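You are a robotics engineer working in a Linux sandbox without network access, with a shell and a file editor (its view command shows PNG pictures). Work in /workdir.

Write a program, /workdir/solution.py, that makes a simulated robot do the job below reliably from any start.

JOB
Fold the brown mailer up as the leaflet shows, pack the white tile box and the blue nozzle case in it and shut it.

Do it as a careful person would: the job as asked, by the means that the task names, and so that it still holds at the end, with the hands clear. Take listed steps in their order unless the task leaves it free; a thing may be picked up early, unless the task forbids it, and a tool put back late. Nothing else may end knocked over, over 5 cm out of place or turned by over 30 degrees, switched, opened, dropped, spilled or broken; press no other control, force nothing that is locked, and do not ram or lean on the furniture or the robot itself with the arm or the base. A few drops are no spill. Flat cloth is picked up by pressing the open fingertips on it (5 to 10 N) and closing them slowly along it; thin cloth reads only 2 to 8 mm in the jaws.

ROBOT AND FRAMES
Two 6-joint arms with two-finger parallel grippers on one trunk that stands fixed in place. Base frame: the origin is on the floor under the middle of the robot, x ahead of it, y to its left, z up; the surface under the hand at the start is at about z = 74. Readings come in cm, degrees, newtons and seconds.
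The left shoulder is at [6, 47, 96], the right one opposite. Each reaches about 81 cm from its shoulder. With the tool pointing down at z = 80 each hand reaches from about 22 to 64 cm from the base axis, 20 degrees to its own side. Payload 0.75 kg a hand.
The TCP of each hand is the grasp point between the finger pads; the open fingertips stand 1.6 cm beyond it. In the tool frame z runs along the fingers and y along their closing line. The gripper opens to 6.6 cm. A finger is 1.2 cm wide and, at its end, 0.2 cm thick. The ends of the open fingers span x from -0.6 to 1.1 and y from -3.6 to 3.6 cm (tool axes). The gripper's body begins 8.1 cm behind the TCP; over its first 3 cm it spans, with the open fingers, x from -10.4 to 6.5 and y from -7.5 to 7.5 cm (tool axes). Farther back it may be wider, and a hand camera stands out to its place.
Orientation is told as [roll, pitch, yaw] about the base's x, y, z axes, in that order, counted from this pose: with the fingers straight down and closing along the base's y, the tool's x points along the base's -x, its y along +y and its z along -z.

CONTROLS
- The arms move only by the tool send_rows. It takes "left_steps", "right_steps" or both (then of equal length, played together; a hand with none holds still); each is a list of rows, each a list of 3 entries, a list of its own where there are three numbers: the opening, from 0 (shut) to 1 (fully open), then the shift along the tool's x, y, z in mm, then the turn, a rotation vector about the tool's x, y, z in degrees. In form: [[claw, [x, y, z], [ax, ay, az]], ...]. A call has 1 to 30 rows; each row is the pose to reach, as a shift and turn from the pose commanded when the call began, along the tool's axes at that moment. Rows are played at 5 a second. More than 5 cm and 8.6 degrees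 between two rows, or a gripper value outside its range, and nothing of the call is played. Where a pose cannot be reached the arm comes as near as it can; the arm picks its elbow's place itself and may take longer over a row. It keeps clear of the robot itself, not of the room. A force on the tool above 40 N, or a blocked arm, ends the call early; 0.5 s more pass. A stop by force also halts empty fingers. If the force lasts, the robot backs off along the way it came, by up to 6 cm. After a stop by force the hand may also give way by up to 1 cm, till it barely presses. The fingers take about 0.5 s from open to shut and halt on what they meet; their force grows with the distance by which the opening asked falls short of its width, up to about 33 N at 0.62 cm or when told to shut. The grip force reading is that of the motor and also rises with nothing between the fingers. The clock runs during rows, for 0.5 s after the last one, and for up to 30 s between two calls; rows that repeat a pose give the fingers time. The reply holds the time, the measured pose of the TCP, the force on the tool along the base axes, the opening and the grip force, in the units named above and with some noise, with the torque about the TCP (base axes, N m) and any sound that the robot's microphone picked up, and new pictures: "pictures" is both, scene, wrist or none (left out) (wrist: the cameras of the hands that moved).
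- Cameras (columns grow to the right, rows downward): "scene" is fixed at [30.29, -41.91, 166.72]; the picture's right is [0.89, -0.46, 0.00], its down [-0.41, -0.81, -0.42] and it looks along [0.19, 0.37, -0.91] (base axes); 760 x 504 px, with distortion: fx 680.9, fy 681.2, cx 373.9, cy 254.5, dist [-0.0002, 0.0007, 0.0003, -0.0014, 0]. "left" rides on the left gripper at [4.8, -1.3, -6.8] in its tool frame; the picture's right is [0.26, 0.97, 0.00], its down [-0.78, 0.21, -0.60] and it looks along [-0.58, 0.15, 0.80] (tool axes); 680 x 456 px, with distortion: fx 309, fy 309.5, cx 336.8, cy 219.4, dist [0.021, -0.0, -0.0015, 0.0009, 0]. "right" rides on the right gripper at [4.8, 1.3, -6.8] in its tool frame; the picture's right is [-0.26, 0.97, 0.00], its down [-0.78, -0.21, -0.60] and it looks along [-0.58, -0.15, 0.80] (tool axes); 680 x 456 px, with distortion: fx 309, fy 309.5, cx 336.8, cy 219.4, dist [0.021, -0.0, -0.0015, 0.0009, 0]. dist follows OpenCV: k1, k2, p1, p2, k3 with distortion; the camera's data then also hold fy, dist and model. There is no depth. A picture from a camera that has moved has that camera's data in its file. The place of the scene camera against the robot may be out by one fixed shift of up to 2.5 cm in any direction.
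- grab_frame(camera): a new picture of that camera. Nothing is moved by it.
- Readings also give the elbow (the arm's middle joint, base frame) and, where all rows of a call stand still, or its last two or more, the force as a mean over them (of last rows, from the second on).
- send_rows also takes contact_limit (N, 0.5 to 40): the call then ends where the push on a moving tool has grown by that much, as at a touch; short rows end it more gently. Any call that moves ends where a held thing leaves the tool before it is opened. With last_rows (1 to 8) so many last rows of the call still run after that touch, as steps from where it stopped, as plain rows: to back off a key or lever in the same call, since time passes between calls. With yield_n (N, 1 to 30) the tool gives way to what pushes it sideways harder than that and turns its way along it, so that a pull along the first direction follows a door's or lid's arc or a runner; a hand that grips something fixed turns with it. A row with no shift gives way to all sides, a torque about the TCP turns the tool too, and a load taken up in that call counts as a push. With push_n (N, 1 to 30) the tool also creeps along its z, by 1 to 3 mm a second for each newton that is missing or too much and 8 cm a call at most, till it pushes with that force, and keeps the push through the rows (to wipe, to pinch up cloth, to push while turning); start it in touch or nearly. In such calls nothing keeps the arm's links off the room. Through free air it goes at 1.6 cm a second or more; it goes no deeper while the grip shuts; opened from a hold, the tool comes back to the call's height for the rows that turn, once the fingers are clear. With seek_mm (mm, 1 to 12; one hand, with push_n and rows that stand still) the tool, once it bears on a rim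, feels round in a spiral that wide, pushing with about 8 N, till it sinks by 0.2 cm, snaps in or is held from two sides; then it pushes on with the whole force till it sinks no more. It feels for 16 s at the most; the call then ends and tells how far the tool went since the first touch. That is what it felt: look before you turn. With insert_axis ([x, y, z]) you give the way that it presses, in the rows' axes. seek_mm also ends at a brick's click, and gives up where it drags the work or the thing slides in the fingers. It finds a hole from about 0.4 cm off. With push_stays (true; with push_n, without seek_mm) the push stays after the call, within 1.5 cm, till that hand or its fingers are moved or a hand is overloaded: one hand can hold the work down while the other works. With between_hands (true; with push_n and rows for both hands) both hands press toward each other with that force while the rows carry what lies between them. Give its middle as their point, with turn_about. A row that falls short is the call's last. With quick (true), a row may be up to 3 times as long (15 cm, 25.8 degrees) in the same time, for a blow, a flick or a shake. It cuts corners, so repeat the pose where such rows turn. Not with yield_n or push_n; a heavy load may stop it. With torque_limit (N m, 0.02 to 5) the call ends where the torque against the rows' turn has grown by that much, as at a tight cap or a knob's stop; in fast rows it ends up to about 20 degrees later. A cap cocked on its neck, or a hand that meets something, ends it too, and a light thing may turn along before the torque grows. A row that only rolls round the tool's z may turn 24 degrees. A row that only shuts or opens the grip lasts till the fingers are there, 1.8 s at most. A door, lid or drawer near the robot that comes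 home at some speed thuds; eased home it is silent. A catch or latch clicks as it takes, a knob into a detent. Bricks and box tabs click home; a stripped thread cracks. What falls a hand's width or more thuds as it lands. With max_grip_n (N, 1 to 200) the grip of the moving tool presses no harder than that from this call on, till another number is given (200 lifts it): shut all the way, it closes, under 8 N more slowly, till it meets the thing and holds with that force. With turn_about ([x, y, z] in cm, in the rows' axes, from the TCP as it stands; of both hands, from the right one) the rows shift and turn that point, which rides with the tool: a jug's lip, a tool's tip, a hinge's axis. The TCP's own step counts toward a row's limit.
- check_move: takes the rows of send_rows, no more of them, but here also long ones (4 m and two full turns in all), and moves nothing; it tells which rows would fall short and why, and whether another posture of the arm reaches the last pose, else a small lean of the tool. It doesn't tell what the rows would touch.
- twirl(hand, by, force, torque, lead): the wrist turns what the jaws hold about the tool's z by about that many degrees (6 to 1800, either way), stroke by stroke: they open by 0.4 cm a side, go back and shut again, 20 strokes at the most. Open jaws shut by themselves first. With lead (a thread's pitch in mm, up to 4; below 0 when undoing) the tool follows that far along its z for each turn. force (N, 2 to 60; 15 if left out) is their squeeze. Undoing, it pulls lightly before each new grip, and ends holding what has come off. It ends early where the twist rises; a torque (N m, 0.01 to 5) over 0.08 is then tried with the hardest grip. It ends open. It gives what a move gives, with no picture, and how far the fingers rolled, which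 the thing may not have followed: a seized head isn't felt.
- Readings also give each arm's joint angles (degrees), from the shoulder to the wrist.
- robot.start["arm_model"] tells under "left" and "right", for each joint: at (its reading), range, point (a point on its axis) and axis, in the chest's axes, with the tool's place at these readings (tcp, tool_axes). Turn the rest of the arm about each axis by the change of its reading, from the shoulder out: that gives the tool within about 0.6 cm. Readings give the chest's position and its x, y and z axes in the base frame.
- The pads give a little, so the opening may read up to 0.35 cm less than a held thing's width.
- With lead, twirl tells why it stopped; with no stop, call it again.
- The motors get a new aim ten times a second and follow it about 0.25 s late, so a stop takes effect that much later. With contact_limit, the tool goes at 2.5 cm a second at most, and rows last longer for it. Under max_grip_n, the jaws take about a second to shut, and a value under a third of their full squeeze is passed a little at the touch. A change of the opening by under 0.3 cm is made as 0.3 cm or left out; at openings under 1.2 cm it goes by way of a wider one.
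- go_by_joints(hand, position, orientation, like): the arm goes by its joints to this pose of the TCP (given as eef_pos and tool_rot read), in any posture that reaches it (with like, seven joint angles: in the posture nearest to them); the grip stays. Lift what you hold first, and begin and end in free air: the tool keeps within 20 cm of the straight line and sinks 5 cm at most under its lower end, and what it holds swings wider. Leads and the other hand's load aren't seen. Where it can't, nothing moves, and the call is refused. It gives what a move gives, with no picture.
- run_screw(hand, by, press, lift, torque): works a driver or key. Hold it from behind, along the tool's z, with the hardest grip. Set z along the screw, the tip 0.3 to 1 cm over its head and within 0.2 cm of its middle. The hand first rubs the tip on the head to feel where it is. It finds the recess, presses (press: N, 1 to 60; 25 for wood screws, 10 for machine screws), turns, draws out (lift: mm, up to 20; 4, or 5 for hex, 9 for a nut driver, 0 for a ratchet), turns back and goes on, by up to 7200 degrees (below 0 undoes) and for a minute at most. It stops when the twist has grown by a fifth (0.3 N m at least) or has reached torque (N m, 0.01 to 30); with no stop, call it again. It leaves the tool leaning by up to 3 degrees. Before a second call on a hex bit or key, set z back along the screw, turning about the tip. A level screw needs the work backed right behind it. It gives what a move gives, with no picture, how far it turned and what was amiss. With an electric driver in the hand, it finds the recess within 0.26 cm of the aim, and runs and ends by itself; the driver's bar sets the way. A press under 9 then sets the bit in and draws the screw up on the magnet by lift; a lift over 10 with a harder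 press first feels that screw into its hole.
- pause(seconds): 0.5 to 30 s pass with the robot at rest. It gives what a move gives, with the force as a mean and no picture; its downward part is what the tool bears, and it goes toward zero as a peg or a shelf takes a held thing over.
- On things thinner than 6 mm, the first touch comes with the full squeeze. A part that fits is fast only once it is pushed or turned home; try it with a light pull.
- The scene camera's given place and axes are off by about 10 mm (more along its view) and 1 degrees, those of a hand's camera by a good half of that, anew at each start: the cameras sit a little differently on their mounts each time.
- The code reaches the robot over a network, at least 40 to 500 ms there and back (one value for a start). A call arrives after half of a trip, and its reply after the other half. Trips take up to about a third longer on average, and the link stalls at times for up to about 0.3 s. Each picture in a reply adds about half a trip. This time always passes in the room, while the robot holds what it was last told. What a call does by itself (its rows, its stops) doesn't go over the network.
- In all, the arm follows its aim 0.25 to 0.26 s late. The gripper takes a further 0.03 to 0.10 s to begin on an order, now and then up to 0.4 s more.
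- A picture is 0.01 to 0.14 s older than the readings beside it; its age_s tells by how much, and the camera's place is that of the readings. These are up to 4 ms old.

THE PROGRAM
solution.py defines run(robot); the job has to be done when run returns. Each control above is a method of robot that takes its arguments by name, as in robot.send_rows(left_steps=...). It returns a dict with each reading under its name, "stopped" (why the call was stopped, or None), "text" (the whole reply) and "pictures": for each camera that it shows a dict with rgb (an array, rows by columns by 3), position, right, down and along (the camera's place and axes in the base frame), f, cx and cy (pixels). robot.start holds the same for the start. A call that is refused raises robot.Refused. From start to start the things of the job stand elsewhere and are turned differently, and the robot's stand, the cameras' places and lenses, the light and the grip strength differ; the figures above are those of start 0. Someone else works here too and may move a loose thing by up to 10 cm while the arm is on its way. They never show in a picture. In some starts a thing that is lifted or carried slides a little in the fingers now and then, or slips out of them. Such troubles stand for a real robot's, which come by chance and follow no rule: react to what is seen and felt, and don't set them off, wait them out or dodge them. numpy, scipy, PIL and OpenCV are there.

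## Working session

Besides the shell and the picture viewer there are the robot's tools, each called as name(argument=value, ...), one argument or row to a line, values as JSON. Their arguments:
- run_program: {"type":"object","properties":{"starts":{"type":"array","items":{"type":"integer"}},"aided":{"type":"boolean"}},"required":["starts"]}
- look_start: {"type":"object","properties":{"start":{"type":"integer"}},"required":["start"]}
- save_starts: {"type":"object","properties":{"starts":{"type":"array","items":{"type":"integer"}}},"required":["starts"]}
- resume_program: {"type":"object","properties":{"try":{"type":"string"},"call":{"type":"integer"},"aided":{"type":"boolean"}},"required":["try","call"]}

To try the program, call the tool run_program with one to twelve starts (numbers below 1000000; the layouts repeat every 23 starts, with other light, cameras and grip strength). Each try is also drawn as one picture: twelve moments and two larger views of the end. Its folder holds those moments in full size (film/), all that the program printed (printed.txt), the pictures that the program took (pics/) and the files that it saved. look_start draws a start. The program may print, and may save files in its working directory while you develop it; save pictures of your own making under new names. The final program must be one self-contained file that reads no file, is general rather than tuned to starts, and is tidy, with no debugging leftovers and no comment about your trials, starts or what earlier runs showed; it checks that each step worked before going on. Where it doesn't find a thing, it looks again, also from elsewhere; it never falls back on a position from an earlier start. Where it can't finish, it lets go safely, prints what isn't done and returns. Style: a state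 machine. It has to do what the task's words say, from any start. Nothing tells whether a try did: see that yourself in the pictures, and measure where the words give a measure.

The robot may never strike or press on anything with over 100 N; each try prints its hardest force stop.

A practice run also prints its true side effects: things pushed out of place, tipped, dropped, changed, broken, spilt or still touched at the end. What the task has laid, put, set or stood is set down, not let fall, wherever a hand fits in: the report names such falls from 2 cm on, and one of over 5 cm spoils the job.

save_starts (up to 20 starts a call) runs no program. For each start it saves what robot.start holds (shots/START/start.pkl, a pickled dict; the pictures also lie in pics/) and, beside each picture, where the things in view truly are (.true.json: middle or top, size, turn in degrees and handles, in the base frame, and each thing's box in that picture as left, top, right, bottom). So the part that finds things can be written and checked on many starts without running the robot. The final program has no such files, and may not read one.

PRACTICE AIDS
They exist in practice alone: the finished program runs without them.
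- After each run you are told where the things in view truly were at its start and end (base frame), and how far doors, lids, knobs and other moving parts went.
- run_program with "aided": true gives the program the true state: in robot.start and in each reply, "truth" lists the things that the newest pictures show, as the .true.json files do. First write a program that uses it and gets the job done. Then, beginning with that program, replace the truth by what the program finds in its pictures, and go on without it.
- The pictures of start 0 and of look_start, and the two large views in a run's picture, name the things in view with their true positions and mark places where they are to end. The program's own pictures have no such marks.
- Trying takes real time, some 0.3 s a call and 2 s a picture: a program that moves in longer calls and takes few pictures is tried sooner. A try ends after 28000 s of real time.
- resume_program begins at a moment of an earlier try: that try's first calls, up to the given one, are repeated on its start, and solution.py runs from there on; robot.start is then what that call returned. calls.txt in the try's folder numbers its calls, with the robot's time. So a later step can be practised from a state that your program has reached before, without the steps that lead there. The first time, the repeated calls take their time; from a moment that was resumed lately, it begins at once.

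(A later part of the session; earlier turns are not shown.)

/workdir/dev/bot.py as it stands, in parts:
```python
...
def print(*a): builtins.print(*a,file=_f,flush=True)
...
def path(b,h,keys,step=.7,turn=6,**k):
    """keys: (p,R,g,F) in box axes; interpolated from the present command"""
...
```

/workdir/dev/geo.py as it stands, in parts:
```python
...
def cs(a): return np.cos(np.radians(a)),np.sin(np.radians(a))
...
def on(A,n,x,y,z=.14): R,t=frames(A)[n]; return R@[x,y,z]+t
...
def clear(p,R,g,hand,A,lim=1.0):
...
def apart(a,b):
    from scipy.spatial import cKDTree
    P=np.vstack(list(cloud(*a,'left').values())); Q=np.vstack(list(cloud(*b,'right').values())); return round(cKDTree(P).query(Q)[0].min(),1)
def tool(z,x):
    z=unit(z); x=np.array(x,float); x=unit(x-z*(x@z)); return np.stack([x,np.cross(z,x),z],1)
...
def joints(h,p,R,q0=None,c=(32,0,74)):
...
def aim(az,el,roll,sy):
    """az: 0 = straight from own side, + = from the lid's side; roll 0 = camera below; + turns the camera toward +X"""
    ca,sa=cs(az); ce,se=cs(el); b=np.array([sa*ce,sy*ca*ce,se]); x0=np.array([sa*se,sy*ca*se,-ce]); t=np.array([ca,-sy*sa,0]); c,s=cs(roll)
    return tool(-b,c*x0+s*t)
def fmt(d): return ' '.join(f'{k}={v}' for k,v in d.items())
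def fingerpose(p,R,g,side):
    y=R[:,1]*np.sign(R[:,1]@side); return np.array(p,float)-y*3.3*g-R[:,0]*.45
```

View /tmp/a.png

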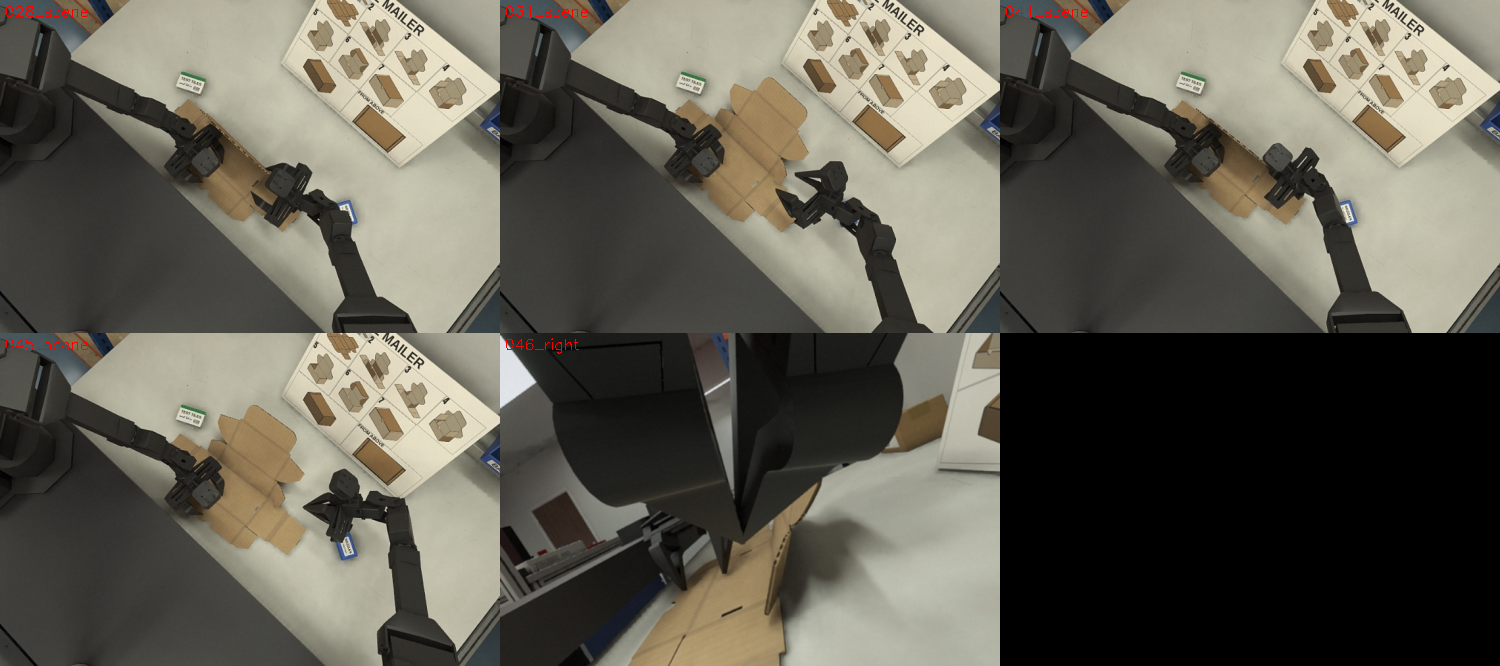

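```bash
cd /workdir; cat > /tmp/d1.py <<'E'
import sys; sys.path.insert(0,'/workdir/dev')
from geo import *
print('pinch lift'); q=None
for th in (0,30,60,92):
    A={'B':th,'rBE':88}; c,s=cs(th*.55-10); R=tool([s,.05,-c],[-1,0,0]); p=on(A,'rBE',8.2,-10.2)-R[:,0]*.45
    q,e1,e2=joints('right',p,R,q); print(th,q.round(0),fmt(clear(p,R,0,'right',A,.5)),apart((np.array([-3,3,.8]),aim(0,57,0,1),1),(p,R,0)))
print('side paddle'); q=None
for al,ph,el in ((0,30,36),(25,20,45),(50,20,60),(75,20,75),(92,25,80)):
    A={'B':45,'rBE':90,'rO':al,'rP':ph/2,'rI':ph/2}; R=aim(0,el,-90,-1); p=fingerpose(on(A,'rI',0,-16.5,-.1),R,1,[0,-1,-1])
    q,e1,e2=joints('right',p,R,q); print(al,p,q.round(0),fmt(clear(p,R,1,'right',A,.5)),apart((np.array([-3,4,.8]),aim(0,57,0,1),1),(p,R,1)))
print('roll'); q=None
for al,ph,el,g in ((45,15,40,.3),(70,35,50,.4),(90,60,62,.6),(92,90,70,.62),(92,130,80,.5),(91,160,88,.3),(90,180,90,.14)):
    A={'B':45,'rBE':90,'rO':al,'rP':ph/2,'rI':ph/2}; R=aim(0,el,-90,-1); p=fingerpose(on(A,'rI',0,-18.1,-.1),R,g,[0,1,1])
    q,e1,e2=joints('right',p,R,q); print(al,ph,p,q.round(0),fmt(clear(p,R,g,'right',A,.5)),apart((np.array([-3,4,.8]),aim(0,57,0,1),1),(p,R,g)))
E
python3 /tmp/d1.py
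```

```text
pinch lift
0 [45. 50. 65. 10. 70. 40.] tip+/rBE=-0.2 tip-/rBE=-0.1 f+/rBE=-0.2 f-/rBE=-0.1 7.3
30 [51. 39. 84. -4. 51. 54.] tip+/rBE=-0.2 tip-/rBE=-0.2 f+/rBE=-0.2 f-/rBE=-0.1 3.4
60 [ 59.  33.  98. -30.  38.  82.] tip+/rBE=-0.2 tip-/rBE=-0.2 f+/rBE=-0.2 f-/rBE=-0.1 1.2
92 [ 69.  34. 107. -66.  40. 124.] tip+/rBE=-0.2 tip-/rBE=-0.2 f+/rBE=-0.3 f-/rBE=-0.2 mount/T=0.5 1.4
side paddle
0 [  0.45 -14.47   3.48] [ 30.  31. 130. 105.  47. -67.] tip-/rI=-0.0 f-/rI=-0.4 16.5
25 [  0.45 -13.23   6.26] [ 35.  23. 127.  89.  35. -44.] tip-/rI=0.1 f-/rI=0.1 13.7
50 [  0.45 -10.43   8.28] [ 44.  20. 115.  45.  31.   8.] tip-/rI=0.1 f-/rI=0.3 9.4
75 [ 0.45 -6.9   8.97] [53. 26. 98. 13. 45. 44.] tip-/rI=0.1 4.1
92 [ 0.45 -4.28  8.81] [56. 32. 87.  7. 53. 52.] tip-/rI=0.1 0.8
roll
45 15 [  0.45 -15.4    6.7 ] [ 30.  23. 131.  94.  42. -54.] tip+/rI=-0.1 f+/rI=-0.1 17.7
70 35 [  0.45 -10.91   8.65] [ 40.  19. 121.  71.  31. -21.] tip+/rI=-0.0 12.3
90 60 [ 0.45 -7.27  7.6 ] [ 48.  24. 109.  37.  31.  19.] tip+/rI=0.1 7.4
92 90 [ 0.45 -6.54  6.13] [ 51.  28. 102.  21.  36.  36.] tip+/rI=0.1 tip-/rO=0.2 4.3
92 130 [ 0.45 -6.74  4.38] [54. 33. 95.  8. 45. 48.] tip+/rI=0.1 tip-/rO=0.0 f-/rO=0.3 2.1
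91 160 [ 0.45 -7.35  3.55] [56. 37. 89.  1. 53. 55.] tip+/rI=0.1 tip-/rO=-0.1 f-/rO=-0.0 f-/rP=0.2 1.3
90 180 [ 0.45 -7.88  3.24] [56. 37. 89.  0. 54. 56.] tip+/rI=0.1 tip-/rO=-0.1 f+/rP=0.2 f+/rI=0.1 f-/rO=-0.1 f-/rP=-1.7 1.4
```

```bash
cd /workdir; ls; ls dev; cat dev/bot.py; cat solution.py
```

```text
dev
pics
runs
shots
solution.py
start0
__pycache__
base0.py
bot.py
cal1.py
cal11.pkl
cal2.py
cal3.py
chk.py
dims.py
flat.py
fr1.py
fr2.py
fr3.py
geo.py
go.sh
hull.py
kin.py
last.sh
lock
mont.py
rect.py
import numpy as np, pickle, sys, builtins
from kin import *
np.set_printoptions(precision=2,suppress=True,linewidth=160)
_f=open('out.txt','w')
def print(*a): builtins.print(*a,file=_f,flush=True)
KP=np.array([.75,4,4,.175,.65,.175]); FR=np.array([.18,.75,.5,.1,.3,.25]); SAG=np.array([0,.45,-.1,0,.1,0])
class Hand:
    def __init__(s,name,start,cal):
        s.n=name; s.ch=Chain(start['arm_model'][name]); s.x=cal; s.sh=np.array([6,47*(1 if name=='left' else -1),96.])
        s.q=s.read(start); s.qm=s.q.copy(); s.cmd=s.ch.fk(s.q); s.g=1.0; s.dir=np.zeros(6); s.bias=SAG.copy(); s.qc=s.q.copy(); s.F=np.zeros(3)
    def read(s,r): return s.ch.ik(np.array(r[s.n+'_eef_pos']),rpy2R(r[s.n+'_tool_rot']),np.array(r[s.n+'_joint angles'])[J])[0]
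    def fk(s,q):
        p,R=s.ch.fk(q+s.x[:6]); B=rv(s.x[15:18]); return B@(p-s.sh)+s.sh+s.x[12:15],B@R
    def ik(s,p,R,q0):
        B=rv(s.x[15:18]); q,e1,e2=s.ch.ik(B.T@(p-s.sh-s.x[12:15])+s.sh,B.T@R,q0+s.x[:6])
        if (e1>.1 or e2>.5) and getattr(s,'nf',0)<3: s.nf=getattr(s,'nf',0)+1; print('IK FAIL',s.n,p,q,round(e1,1),round(e2))
        return q-s.x[:6]
    def step(s,q):
        s.dir=np.clip(s.dir+(q-s.q)/.25,-1,1); s.q=q; s.qc=q+FR*s.dir-s.bias
        if s.F.any():
            p,R,pts,axs=s.ch.fk(q,True); s.qc=s.qc+np.cross(axs,p+1.6*R[:,2]-pts)@s.F/100/KP
        return s.ch.fk(s.qc)
    def tip(s,q=None):
        p,R=s.fk(s.qm if q is None else q); return p+R[:,2]*1.6,R
class Bot:
    """poses are those of the fingertip point (1.6 beyond the TCP), in true coordinates"""
    def __init__(s,robot,cal,state=None):
        s.r=robot; s.log=[]; s.H=state or {h:Hand(h,robot.start,cal[h]) for h in('left','right')}; s.n=-1; s.note(robot.start)
    def note(s,r):
        s.last=r; s.n+=1
        if 'left_eef_pos' in r:
            for H in s.H.values(): H.qm=H.read(r)
        s.log.append({'r':r,'H':pickle.dumps(s.H),'n':s.n}); return r
    def save(s): pickle.dump(s.log,open('log.pkl','wb'))
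    def dense(s,h,way,step,turn):
        H=s.H[h]; p,R=H.tip(H.q); g=H.g; q=H.q; out=[]
        for w in way:
            p2,R2=np.array(w[0],float),w[1]; g2=w[2] if len(w)>2 else g
            v=lg(R.T@R2); n=int(max(1,np.ceil(np.linalg.norm(p2-p)/step),np.ceil(np.linalg.norm(v)/turn)))
            for i in range(n):
                Ri=R@rv(v*(i+1)/n); q=H.ik(p+(p2-p)*(i+1)/n-1.6*Ri[:,2],Ri,q); out.append((q,g2))
            p,R,g=p2,R2,g2
        return out
    def play(s,P,hold=0,pictures=None,**k):
        n=max(len(v) for v in P.values())+hold
        for v in P.values(): v+=[v[-1]]*(n-len(v))
        for i in range(0,n,30):
            a={}
            for h,v in P.items():
                H=s.H[h]; p,R=H.cmd; rows=[]
                for q,g in v[i:i+30]:
                    H.cmd=p2,R2=H.step(q); H.g=g; rows.append([float(g),(10*R.T@(p2-p)).tolist(),lg(R.T@R2).tolist()])
                a[h+'_steps']=rows
            if pictures and i+30>=n: a['pictures']=pictures
            r=s.note(s.r.send_rows(**a,**k))
            ex=[l for l in r['text'].split('\n') if not l.startswith(('time','left_','right_','chest','left joints','right joints','stops so far'))]
            if r['stopped'] or ex: print('  !!',ex)
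            for h in s.H:
                if r['stopped'] or h+' hand out of reach' in r['text']:
                    H=s.H[h]; H.q=H.qm.copy(); H.cmd=H.ch.fk(H.q); H.qc=H.q.copy(); H.F=np.zeros(3)
            if r['stopped']: break
        return r
    def move(s,step=3.2,turn=6.5,left=None,right=None,**k):
        return s.play({h:s.dense(h,w,step,turn) for h,w in(('left',left),('right',right)) if w},**k)
    def settle(s,*hands,tol=.12,n=3,pictures=None):
        for i in range(n):
            P={}
            for h in hands:
                H=s.H[h]; e=H.q-H.qm
                if np.linalg.norm(H.tip(H.q)[0]-H.tip()[0])>tol:
                    for j in range(6):
                        if abs(e[j])>.06:
                            if np.sign(e[j])*H.dir[j]>.9: H.bias[j]-=e[j]*.8
                            else: H.bias[j]-=e[j]*.3; H.dir[j]=np.sign(e[j])
                    P[h]=[(H.q,H.g)]
            if not P: break
            s.play(P,hold=1)
    def press(s,h,N,**k):
        H=s.H[h]; H.F=np.array([0,0,-N*1.]); return s.play({h:[(H.q,H.g)]},hold=1,**k)
    def pic(s,*cams):
        for c in cams:
            r=s.r.grab_frame(camera=c); r={**s.last,**r}; s.note(r)
    def truth(s):
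        return {t['name'].replace('brown mailer ',''):t for t in s.last.get('truth',[])}
    def box(s):
        t=s.truth()['brown mailer']; return np.array([*t['centre'][:2],74.0]),rv([0,0,t['yaw']+90])
    def angles(s):
        T=s.truth(); m=T.get('brown mailer')
        sh=lambda n:''.join(w[0] for w in n.split()).upper()
        return (f"box{m['centre']} {m['yaw']} t{m['tilt']} " if m else '')+' '.join(f"{sh(n)}={t['now']:.0f}" for n,t in T.items() if 'now' in t and abs(t['now'])>0.5)
    def show(s,tag='',*hands):
        o=f"#{s.n} {tag} t={s.last.get('time')}"
        for h in hands:
            H=s.H[h]; p=H.tip()[0]; o+=f" | {h[0]} {s.M.T@(p-s.c)} d{s.M.T@(p-H.tip(H.q)[0])} F{(s.M.T@s.last[h+'_contact_force']).round(0)} w{s.last[h+'_gripper_width']}"
        print(o,'|',s.angles())
    def W(s,p,z,x,g=None):
        w=(s.c+s.M@np.array(p,float),s.M@tool(z,x)); return w if g is None else w+(g,)
def tool(z,x):
    z=unit(z); x=np.array(x,float); x=unit(x-z*(x@z)); return np.stack([x,np.cross(z,x),z],1)
def cs(a): return np.cos(np.radians(a)),np.sin(np.radians(a))
def resume(robot,run,call):
    log=pickle.load(open(f'/workdir/runs/{run}/log.pkl','rb')); log={l.get('n',i):l for i,l in enumerate(log)}
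    b=Bot(robot,None,pickle.loads(log[call]['H'])); b.n=call; b.log[0]['n']=call; return b
def say(b,tag,*h): b.show(tag,*h)
def earpose(b,sx,sy,th,r,a,back,g,xs=-1,shift=0):
    """fingertip on the ear of wall sx, side sy; back = direction from the tip to the wrist"""
    c,s=cs(th); h=np.array([sx*c,0,s]); back=unit(back); d=unit(back-h*(back@h)); n=np.cross(h,d)
    n*=np.sign(n@(np.array([-sx*s,0,c])*abs(d[1])-np.array([0,sy,0])*(d@[-sx*s,0,c])))
    p=np.array([sx*4.64,sy*8,.14])+r*h+a*d+shift*n
    return b.W(p,-back,xs*h,g)
def force(b,h,F,n=3,**k):
    H=b.H[h]; F0=H.F.copy(); F=b.M@np.array(F,float); p,R=H.cmd; rows=[]
    for i in range(n+1):
        H.F=F0+(F-F0)*min(1,(i+1)/n); H.cmd=p2,R2=H.step(H.q); rows.append([float(H.g),(10*R.T@(p2-p)).tolist(),lg(R.T@R2).tolist()])
    r=b.note(b.r.send_rows(**{h+'_steps':rows},**k))
    if r['stopped']: print('!!',r['stopped'])
def frows(b,h,seq,**k):
    """seq: list of (way point, force in box axes); one row each"""
    H=b.H[h]; r=None
    for i in range(0,len(seq),30):
        p,R=H.cmd; rows=[]
        for w,F in seq[i:i+30]:
            q=H.ik(w[0]-1.6*w[1][:,2],w[1],H.q); H.F=b.M@np.array(F,float); H.g=w[2]; H.cmd=p2,R2=H.step(q); rows.append([float(H.g),(10*R.T@(p2-p)).tolist(),lg(R.T@R2).tolist()])
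        r=b.note(b.r.send_rows(**{h+'_steps':rows},**k))
        if r['stopped']: print('!!',r['stopped']); break
    return r
def finger(b,p,z,x,g,side):
    """pose that puts the inner face of the finger on 'side' (a direction) at p"""
    R=tool(z,x); y=R[:,1]*np.sign(R[:,1]@side); return b.W(np.array(p,float)-y*3.3*g-R[:,0]*.45,z,x,g)
def pry(b,h,hinge,out,L,x,top,e=72,F=5.5):
    hinge=np.array(hinge,float); out=np.array(out,float); c,s=cs(e); up=np.array([0,0,1.]); z=-out*c-up*s
    at=lambda r,t,dz=0: finger(b,hinge+r*(out*cs(t)[0]+up*cs(t)[1])+up*dz,z,x,1,out)
    b.move(**{h:[at(L+.5,0,4)]}); b.move(**{h:[at(L+.5,0,.8)]},step=1.2); b.settle(h)
    seq=[(at(L+.45,0,dz),[0,0,0]) for dz in(.5,.25,0,-.15)]+[(at(L+d,0,-.15),-up*2) for d in(.4,.2,0)]+[(at(L,0,-.15),-up*2-out*F*k) for k in(.33,.66,1,1)]
    frows(b,h,seq); b.show('edge',h)
    ts=np.r_[np.arange(0,1,.15),np.arange(1,L*np.radians(top),.3)]/L*57.3
    frows(b,h,[(at(L,t),-F*(out*cs(t)[0]+up*cs(t)[1])) for t in ts]); b.show('pried',h)
    t=ts[-1]; frows(b,h,[(at(L,t),-F*k*(out*cs(t)[0]+up*cs(t)[1])) for k in(.66,.33,0)]+[(at(L+d,t),[0,0,0]) for d in(.4,.8)]); b.show('off',h)
def variant():
    import os
    for i in range(99):
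        try: os.close(os.open(f'/workdir/dev/lock/{i}',os.O_CREAT|os.O_EXCL)); print('variant',i); return i
        except FileExistsError: pass
def pry(b,h,hinge,out,L,x,top,e=72,F=6):
    hinge=np.array(hinge,float); out=np.array(out,float); c,s=cs(e); up=np.array([0,0,1.]); z=-out*c-up*s; H=b.H[h]
    d=lambda t: out*cs(t)[0]+up*cs(t)[1]; Z=[0,0,0]
    at=lambda r,t,dz=0: finger(b,hinge+r*d(t)+up*dz,z,x,1,out)
    slipped=lambda: np.linalg.norm(H.tip()[0]-H.tip(H.q)[0])>1.2
    for k in range(5):
        b.move(**{h:[at(L+.6,0,2),at(L+.6,0,.8)]},step=2)
        seq=[(at(L+.55,0,dz),Z) for dz in(.4,.1,-.15)]+[(at(L+v,0,-.15),-up*2) for v in(.4,.2,0)]+[(at(L,0,-.15),-up*2-out*F*k) for k in(.33,.66,1,1)]
        seq+=[(at(L,t),-F*d(t)) for t in np.arange(0,1.1,.15)/L*57.3]; frows(b,h,seq); b.show('edge',h); t=1.05/L*57.3
        if not slipped():
            ts=np.arange(1.3,L*np.radians(top),.3)/L*57.3; t=ts[-1]
            frows(b,h,[(at(L,t),-F*d(t)) for t in ts]); b.show('pried',h)
        ok=not slipped()
        frows(b,h,[(at(L,t),-F*k*d(t)) for k in(.66,.33,0)]+[(at(L+v,t),Z) for v in(.4,.8)]); b.show('off',h)
        if ok: return
        b.c,b.M=b.box()
def check(b,h,w):
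    H=b.H[h]; p,R=H.cmd; r=b.r.check_move(**{h+'_steps':[[1.0,(10*R.T@(w[0]-1.6*w[1][:,2]-p)).tolist(),lg(R.T@w[1]).tolist()]]}); b.n+=1
    return r['text']
def ang(b):
    T=b.truth(); return b.angles()
import geo
from geo import aim,on,frames,fingerpose
def P(b,p,R,g): return (b.c+b.M@np.array(p,float),b.M@R,g)
def path(b,h,keys,step=.7,turn=6,**k):
    """keys: (p,R,g,F) in box axes; interpolated from the present command"""
    H=b.H[h]; p,R=H.tip(H.q); g=H.g; F=b.M.T@H.F; seq=[]
    for key in keys:
        p2,R2,g2=P(b,*key[:3]); F2=np.array(key[3] if len(key)>3 else [0,0,0],float); v=lg(R.T@R2)
        n=int(max(1,np.ceil(np.linalg.norm(p2-p)/step),np.ceil(np.linalg.norm(v)/turn),np.ceil(np.linalg.norm((F2-F)*[1,1,.4])/2.5)))
        for u in (np.arange(n)+1)/n: seq.append(((p+(p2-p)*u,R@rv(v*u),g+(g2-g)*u),F+(F2-F)*u))
        p,R,g,F=p2,R2,g2,F2
    return frows(b,h,seq,**k)
def hold(b,h,p,R,g=1,N=18,up=4):
    z=.28+max(0,-R[2,0]); path(b,h,[([*p,z+up],R,g)],step=3.5,turn=7); path(b,h,[([*p,z+.9],R,g),([*p,z],R,g),([*p,z],R,g,[0,0,-N])],step=1.2)
def lift(b,h,d):
    H=b.H[h]; p,R=H.tip(H.q); p=b.M.T@(p-b.c); R=b.M.T@R; path(b,h,[(p,R,H.g),(p+d,R,H.g)],step=2)
import sys; sys.path.insert(0,'/workdir/dev')
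from bot import *
def run(robot):
    b=resume(robot,'017_start11',7); b.c,b.M=b.box(); h='right'
    try: body(b,robot,h)
    finally: b.save()
def body(b,robot,h):
    lift(b,'left',[0,0,4]); b.c,b.M=b.box()
    hold(b,'left',[-5.4,2],aim(0,57,0,1))
    R=aim(0,36,-90,-1); D=[0,0,-1]; f=lambda p,F=[0,0,0]:(fingerpose(p,R,1,D),R,1,F)
    path(b,h,[f([8.3,-13.3,3])],step=2); path(b,h,[f([8.3,-13,.35]),f([8.3,-9.4,.35])]); b.show('in',h)
    path(b,h,[f([8.3,-8.6,.35],[0,2,0])],step=.3); b.show('root',h)
    path(b,h,[f([8.3,-8.0,1.2],[0,2.5,.5])],step=.2); b.show('up',h)
    def pad(th,az,el,roll,N):
        R=aim(az,el,roll,-1); A={'B':th}; n=frames(A)['B'][0]@[0,0,-1]
        return fingerpose(on(A,'B',8.6,-6.3,-.1),R,1,n),R,1,-n*N
    for a in ((20,0,34,-75,.7),(45,5,32,-50,1.3),(70,10,32,-25,1.7),(95,15,34,-10,2),(110,15,36,-5,2),(125,15,38,0,2)):
        path(b,h,[pad(*a)]); b.show(f'{a[0]}',h)
    b.pic('scene')
    path(b,h,[pad(95,15,34,-10,1),pad(60,10,32,-25,0)],step=1.2); b.show('back',h)
    p,R,g,F=pad(60,10,32,-25,0); path(b,h,[(p-R[:,2]*8,R,1)],step=2); b.show('out',h); b.pic('scene')
    def push(th,az,el,N,off=0):
        R=aim(az,el,-20*(th<100),-1); A={'B':th}; n=frames(A)['B'][0]@[0,0,-1]
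        return on(A,'B',9,-5.5,-.35-off)-R[:,0]*.45,R,0,-n*N
    p,R,g,F=push(62,35,33,0,1.5); path(b,h,[(p+[2,-8,2],R,1),(p+[2,-7,2],R,0)],step=2.5); path(b,h,[(p,R,0)],step=1.5); b.show('behind',h)
    for a in ((90,35,36,1.3),(120,28,42,2),(140,20,47,2),(155,15,50,2),(168,12,52,2)):
        path(b,h,[push(*a)]); b.show(f'push {a[0]}',h)
    b.pic('scene')
    path(b,h,[push(130,25,45,1),push(90,35,38,0,1),push(70,35,38,0,2)],step=1.2); b.show('back',h)
    lift(b,h,[1,-9,5]); b.show('free'); b.pic('scene','right')
    lift(b,'left',[-2,6,8]); b.show('free'); path(b,'left',[([-5,14,14],tool([0,0,-1],[-1,0,0]),1)],step=3)
    for y in (0,20,35):
      for z in (76,86):
        o=[]
        for x in (26,22,18,14,10):
            t=check(b,'left',(np.array([x,y,z]),tool([0,0,-1],[-1,0,0]))); o.append(t[:160] if x==10 else t[:30])
        print(y,z,o)
```

```bash
cd /workdir; cat dev/geo.py; cat dev/kin.py; cat dev/flat.py; cat dev/go.sh dev/last.sh dev/mont.py
```

```text
import numpy as np, cv2, pickle
from kin import *
np.set_printoptions(precision=2,suppress=True,linewidth=170)
def cs(a): return np.cos(np.radians(a)),np.sin(np.radians(a))
def arc(cx,cy,r,a0,a1,n): return [(cx+r*np.cos(a),cy+r*np.sin(a)) for a in np.radians(np.linspace(a0,a1,n))]
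def rect(x0,x1,y0,y1): return [(x0,y0),(x1,y0),(x1,y1),(x0,y1)]
def sym(h): return h+[(x,-y) for x,y in h[::-1]]
PAN={'base':(None,None,None,rect(-4.64,4.64,-8.33,8.33)),
 'F':('base',(-4.64,0),(-1,0),sym(arc(-10.7,0,1.1,15,90,4)+[(-10.7,8),(-4.64,8)])),
 'B':('base',(4.64,0),(1,0),rect(4.64,10.75,-8,8)),
 'L':('B',(10.75,0),(1,0),rect(10.75,19.7,-7.2,7.2)),
 'T':('L',(19.7,0),(1,0),sym([(19.7,6.7)]+arc(22.9,4.4,2.3,90,0,5)))}
for n,s in(('l',1),('r',-1)):
    m=lambda P,sx=1:[(sx*x,s*y) for x,y in P]
    ear=[(4.95,8),(10.55,8),(10.45,9.7),(8.9,12.2),(5.3,12.2),(4.95,11.9)]
    PAN[n+'FE']=('F',(0,8*s),(0,s),m(ear,-1)); PAN[n+'BE']=('B',(0,8*s),(0,s),m(ear))
    PAN[n+'W']=('L',(0,7.2*s),(0,s),m([(10.95,7.2),(11.6,9.2),(13,11),(14.9,12.3),(17.2,12.3),(19.1,7.2)]))
    PAN[n+'O']=('base',(0,8.33*s),(0,s),m(rect(-4.78,4.78,8.33,14.43)))
    PAN[n+'P']=(n+'O',(0,14.43*s),(0,s),m(rect(-4.38,4.38,14.43,15.1)))
    PAN[n+'I']=(n+'P',(0,15.1*s),(0,s),m([(-4.35,15.1),(4.35,15.1),(4.05,21.05),(-4.05,21.05)]))
def frames(A):
    T={}
    for n,(par,pt,d,_) in PAN.items():
        if par is None: T[n]=(np.eye(3),np.zeros(3)); continue
        R,t=T[par]; Q=rod(np.array([d[1],-d[0],0.]),np.radians(A.get(n,0))); p=np.array([*pt,.14]); T[n]=(R@Q,t+R@(p-Q@p))
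    return T
def on(A,n,x,y,z=.14): R,t=frames(A)[n]; return R@[x,y,z]+t
DT={}
for n,v in PAN.items():
    im=np.full((700,700),255,np.uint8); cv2.fillPoly(im,[np.round((np.array(v[3])+35)*10).astype(np.int32)],0); DT[n]=cv2.distanceTransform(im,cv2.DIST_L2,5)/10
def blk(x0,x1,y0,y1,b0,b1,d=.6):
    g=[np.linspace(a,b,max(2,int(abs(b-a)/d)+1)) for a,b in((x0,x1),(y0,y1),(-b0,-b1))]; P=np.stack(np.meshgrid(*g,indexing='ij'),-1)
    k=np.ones(P.shape[:3],bool); k[1:-1,1:-1,1:-1]=0; return P[k]
def fing():
    o=[]
    for b in np.arange(0,9.7,.35):
        u=min(b/7,1); o.append(blk(-.1-2.7*u,1+1.3*u,0,.25+2.45*u,b,b+.01,.4))
    return np.vstack(o)
FG=fing()
def parts(g,hand):
    w=3.3*g; cy=-1.3 if hand=='left' else 1.3; f=FG+[0,w,0]; near=FG[:,2]>-1.3
    P={'tip+':f[near],'tip-':f[near]*[1,-1,1],'f+':f[~near],'f-':f[~near]*[1,-1,1],'rail':blk(-3.3,3.3,-7.6,7.6,9.7,12.3),'cam':blk(3.5,6.3,cy-1.4,cy+1.4,7.8,10.5),
       'mount':blk(-10.6,-4,-2.2,2.2,11,15.5),'body':blk(-3.3,3.3,-3.5,3.5,12.3,24,1.)}
    return P
def cloud(p,R,g,hand): return {k:v@R.T+p for k,v in parts(g,hand).items()}
def clear(p,R,g,hand,A,lim=1.0):
    T=frames(A); out={}
    for k,P in cloud(p,R,g,hand).items():
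        if P[:,2].min()<lim and k[:3]!='tip': out[k+'/table']=round(P[:,2].min(),1)
        for n,(Q,t) in T.items():
            if n=='base' or (abs(Q[2,2]-1)<1e-6 and abs(t[2])<1e-6): continue
            U=(P-t)@Q; ij=np.clip(np.round((U[:,:2]+35)*10).astype(int),0,699); d=DT[n][ij[:,1],ij[:,0]]; dz=U[:,2]-.14
            D=np.hypot(d,np.maximum(np.abs(dz)-.14,0)); m=D.min()
            if m<lim:
                z=dz[d==0]
                if len(z) and z.min()<.14 and z.max()>-.14: m=-min(z.max()+.14,.14-z.min())
                out[k+'/'+n]=round(m,1)
    return out
def apart(a,b):
    from scipy.spatial import cKDTree
    P=np.vstack(list(cloud(*a,'left').values())); Q=np.vstack(list(cloud(*b,'right').values())); return round(cKDTree(P).query(Q)[0].min(),1)
def tool(z,x):
    z=unit(z); x=np.array(x,float); x=unit(x-z*(x@z)); return np.stack([x,np.cross(z,x),z],1)
_s=pickle.load(open('/workdir/shots/11/start.pkl','rb')); CH={h:Chain(_s['arm_model'][h]) for h in('left','right')}
def joints(h,p,R,q0=None,c=(32,0,74)):
    P=np.array(c)+p-1.6*R[:,2]
    if q0 is not None: return CH[h].ik(P,R,q0)
    best=None
    for j4 in(0,70,-70):
        for j7 in(0,110,-110):
            r=CH[h].ik(P,R,[45,30,100,j4,50,j7]); k=r[1]+r[2]+(r[0][4]<0)*.5
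            if best is None or k<best[0]-1e-2: best=(k,r)
    return best[1]
def aim(az,el,roll,sy):
    """az: 0 = straight from own side, + = from the lid's side; roll 0 = camera below; + turns the camera toward +X"""
    ca,sa=cs(az); ce,se=cs(el); b=np.array([sa*ce,sy*ca*ce,se]); x0=np.array([sa*se,sy*ca*se,-ce]); t=np.array([ca,-sy*sa,0]); c,s=cs(roll)
    return tool(-b,c*x0+s*t)
def fmt(d): return ' '.join(f'{k}={v}' for k,v in d.items())
def fingerpose(p,R,g,side):
    y=R[:,1]*np.sign(R[:,1]@side); return np.array(p,float)-y*3.3*g-R[:,0]*.45
import numpy as np
from scipy.spatial.transform import Rotation as Rot
R0=np.diag([-1.,1,-1])
def rpy2R(r): return Rot.from_euler('xyz',r,degrees=True).as_matrix()@R0
def R2rpy(R): return Rot.from_matrix(R@R0).as_euler('xyz',degrees=True)
def rv(v): return Rot.from_rotvec(v,degrees=True).as_matrix()
def lg(R): return Rot.from_matrix(R).as_rotvec(degrees=True)
def unit(v): v=np.asarray(v,float); return v/np.linalg.norm(v)
J=[0,1,3,4,5,6]
def rod(a,t):
    K=np.array([[0,-a[2],a[1]],[a[2],0,-a[0]],[-a[1],a[0],0]]); return np.eye(3)+np.sin(t)*K+(1-np.cos(t))*K@K
class Chain:
    def __init__(s,m):
        s.at=np.array(m['at'])[J]; s.pt=np.array(m['point'])[J]+[0,0,96]; s.ax=np.array(m['axis'])[J]; s.ax/=np.linalg.norm(s.ax,axis=1)[:,None]
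        s.rng=np.array(m['range'])[J]; s.tcp=np.array(m['tcp'])+[0,0,96]; s.R=Rot.from_matrix(np.array(m['tool_axes']).T).as_matrix()
    def fk(s,q,full=False):
        R=np.eye(3); t=np.zeros(3); pts=[];axs=[]
        for i in range(6):
            pts.append(R@s.pt[i]+t); axs.append(R@s.ax[i])
            Q=rod(s.ax[i],np.radians(q[i]-s.at[i])); t=t+R@(s.pt[i]-Q@s.pt[i]); R=R@Q
        if full: return R@s.tcp+t,R@s.R,np.array(pts),np.array(axs)
        return R@s.tcp+t,R@s.R
    def jac(s,q):
        p,R,pts,axs=s.fk(q,True)
        return p,R,np.vstack([np.cross(axs,p-pts).T*np.pi/180,axs.T])
    def ik(s,p,R,q0,n=60):
        q=np.array(q0,float)
        for _ in range(n):
            pp,RR,Jm=s.jac(q); e=np.r_[p-pp,lg(R@RR.T)]; W=np.array([1,1,1,.3,.3,.3])
            if np.abs(e).max()<.01: break
            A=Jm*W[:,None]; dq=np.linalg.solve(A.T@A+1e-4*np.eye(6),A.T@(e*W)); dq*=min(1,15/np.abs(dq).max())
            q=np.clip(q+dq,s.rng[:,0],s.rng[:,1])
        pp,RR=s.fk(q)
        return q,np.linalg.norm(p-pp),np.linalg.norm(lg(R@RR.T))
import numpy as np, cv2
from kin import *
from scipy.optimize import least_squares
from scipy.spatial import cKDTree
def arc(cx,cy,r,a0,a1,n): return [(cx+r*np.cos(a),cy+r*np.sin(a)) for a in np.radians(np.linspace(a0,a1,n))]
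HALF=arc(-10.7,0,1.1,0,90,5)+[(-10.7,8.0),(-10.55,8.05),(-10.45,9.7),(-8.9,12.2),(-5.3,12.2),(-4.78,11.9),(-4.78,14.43),(-4.4,14.43),(-4.35,15.1),(-4.05,21.05),(-.85,21.05),(-.85,21.3),(.85,21.3),(.85,21.05),(4.05,21.05),(4.35,15.1),(4.4,14.43),(4.78,14.43),(4.78,11.9),(5.3,12.2),(8.9,12.2),(10.45,9.7),(10.55,8.05),(10.95,7.4),(11.6,9.2),(13,11),(14.9,12.3),(17.2,12.3),(19.1,7.3),(19.7,7.25),(19.7,6.7)]+arc(22.9,4.4,2.3,90,0,5)
def outline(half=HALF,step=.25):
    P=np.array(list(half)+[(x,-y) for x,y in half[::-1]][:-1]); pts=[];ns=[]
    for a,b in zip(P,np.roll(P,-1,0)):
        L=np.linalg.norm(b-a); n=max(1,int(round(L/step))); d=(b-a)/L
        for t in (np.arange(n)+.5)/n: pts.append(a+(b-a)*t); ns.append([-d[1],d[0]])
    return np.array(pts),np.array(ns)
def camR(c): return Rot.from_matrix(np.stack([c['right'],c['down'],c['along']],1)).as_matrix()
def pix(c,D):
    x=D[...,0]/D[...,2]; y=D[...,1]/D[...,2]
    k1,k2,p1,p2,k3=c['dist']; r=x*x+y*y; q=1+k1*r+k2*r*r+k3*r**3
    return np.stack([c['f']*(x*q+2*p1*x*y+p2*(r+2*x*x))+c['cx'], c['fy']*(y*q+p1*(r+2*y*y)+2*p2*x*y)+c['cy']],-1)
def rays(c,uv):
    K=np.array([[c['f'],0,c['cx']],[0,c['fy'],c['cy']],[0,0,1]])
    n=cv2.undistortPoints(np.asarray(uv,float).reshape(-1,1,2),K,np.array(c['dist'],float)).reshape(-1,2)
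    return np.c_[n,np.ones(len(n))]
def edges(rgb):
    f=cv2.GaussianBlur(rgb.astype(np.float32),(0,0),.8); s=f.sum(2)+20
    w=(f[...,0]-f[...,2])/s; lum=f.mean(2)
    tab=(lum>90)&(w<.09)&(w>-.05); w0=np.median(w[tab]); l0=np.median(lum[tab])
    br=(w>w0+.09)&(lum>.4*l0); w1=np.median(w[br]); 
    b=f[...,2]; a=(w-w0)/(w1-w0)
    m=((a>.5)&(lum>.33*l0)).astype(np.uint8); m=cv2.morphologyEx(m,cv2.MORPH_OPEN,np.ones((3,3),np.uint8))
    T=cv2.erode(((a<.3)&(lum>.6*l0)).astype(np.uint8),np.ones((3,3),np.uint8))
    near=cv2.dilate(T,cv2.getStructuringElement(cv2.MORPH_ELLIPSE,(9,9)))>0
    e=(m>0)&(cv2.erode(m,np.array([[0,1,0],[1,1,1],[0,1,0]],np.uint8))==0)&near
    ys,xs=np.nonzero(e); g=cv2.GaussianBlur(a,(0,0),1.); gx=cv2.Sobel(g,cv2.CV_32F,1,0)[ys,xs]; gy=cv2.Sobel(g,cv2.CV_32F,0,1)[ys,xs]
    n=-np.c_[gx,gy]; n/=np.linalg.norm(n,axis=1)[:,None]+1e-9; p=np.c_[xs,ys].astype(np.float32)
    ts=np.linspace(-2.5,3.5,13); Q=(p[:,None]+n[:,None]*ts[None,:,None]).astype(np.float32)
    v=cv2.remap(a.astype(np.float32),Q[...,0],Q[...,1],cv2.INTER_LINEAR); v=np.clip(v/np.maximum(v[:,:1],.6),0,1)
    t=ts[0]+np.trapezoid(v,ts,axis=1)
    return p+n*t[:,None],n
def fit_cam(c,M,cen,half=HALF,E=None,gates=(60,40,25,15,8,4,2.5,2,2)):
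    """true camera pose, given the true blank pose"""
    o,on=outline(half); W=np.c_[o,np.full(len(o),.2)]@M.T+cen; Wn=np.c_[on,np.zeros(len(o))]@M.T
    e,en=E if E is not None else edges(c['rgb']); p=np.array(c['position'],float); R=camR(c)
    for gate in gates:
      for it in range(3):
        D=(W-p)@R; ok=D[:,2]>3; u=pix(c,D[ok]); Tn=np.cross([0,0,1],Wn[ok])
        tt=pix(c,(W[ok]+.05*Tn-p)@R)-u; n=np.c_[-tt[:,1],tt[:,0]]; n/=np.linalg.norm(n,axis=1)[:,None]
        n*=np.sign(((pix(c,(W[ok]+.05*Wn[ok]-p)@R)-u)*n).sum(1))[:,None]
        d,i=cKDTree(np.c_[u,n*gate*1.2]).query(np.c_[e,en*gate*1.2]); k=d<gate*1.2+3
        Wk=W[ok][i[k]]; nk=n[i[k]]; ek=e[k]
        def res(x):
            r=((pix(c,(Wk-p-x[:3])@(rv(x[3:])@R))-ek)*nk).sum(1)
            return np.r_[r,x[:3]*gate*.5,x[3:]*gate*.05]
        s=least_squares(res,np.zeros(6),loss='cauchy',f_scale=gate/3,max_nfev=4); p=p+s.x[:3]; R=rv(s.x[3:])@R
    r=s.fun[:-6]
    Jm=s.jac[:-6]; cov=np.linalg.inv(Jm.T@Jm+1e-6*np.eye(6))
    return p,R,dict(n=int(k.sum()),tot=len(e),med=np.median(np.abs(r)),e=ek,u=pix(c,(W[ok]-p)@R),sd=np.sqrt(np.diag(cov))*2,cov=cov)
#!/bin/bash
rm -rf /workdir/dev/lock; mkdir /workdir/dev/lock; date +%T
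#!/bin/bash
date +%T; n=$(ls /workdir/runs | tail -1 | cut -c1-3)
for d in /workdir/runs/${n}_*; do echo $d; cut -c1-${1:-220} $d/out.txt; grep -A14 Traceback $d/printed.txt; done; true
import sys,glob,cv2,numpy as np,os
a=sys.argv[1:]; d=sorted(glob.glob('/workdir/runs/*/'))[-1]
if a and os.path.isdir('/workdir/runs/'+a[0]): d='/workdir/runs/'+a.pop(0)+'/'
pat=a[0] if a else '*'; lo=int(a[1]) if len(a)>1 else 1; hi=int(a[2]) if len(a)>2 else 9999; W=int(a[3]) if len(a)>3 else 3
f=[x for x in sorted(glob.glob(d+f'pics/*{pat}.png')) if lo<=int(os.path.basename(x)[:3])<=hi]; w=1500//W; h=w*2//3; ims=[]
for x in f:
    im=cv2.imread(x)
    if 'scene' not in x: im=cv2.rotate(im,cv2.ROTATE_180)
    elif os.environ.get('CROP'): x0,y0,cw=map(int,os.environ['CROP'].split(',')); im=im[y0:y0+cw*2//3,x0:x0+cw]
    im=cv2.resize(im,(w,h),interpolation=cv2.INTER_AREA if im.shape[1]>w else cv2.INTER_CUBIC); cv2.putText(im,os.path.basename(x)[:-4],(4,16),0,.5,(0,0,255),1); ims.append(im)
while len(ims)%W: ims.append(ims[0]*0)
cv2.imwrite('/tmp/a.png',np.vstack([np.hstack(ims[i:i+W]) for i in range(0,len(ims),W)]))
```

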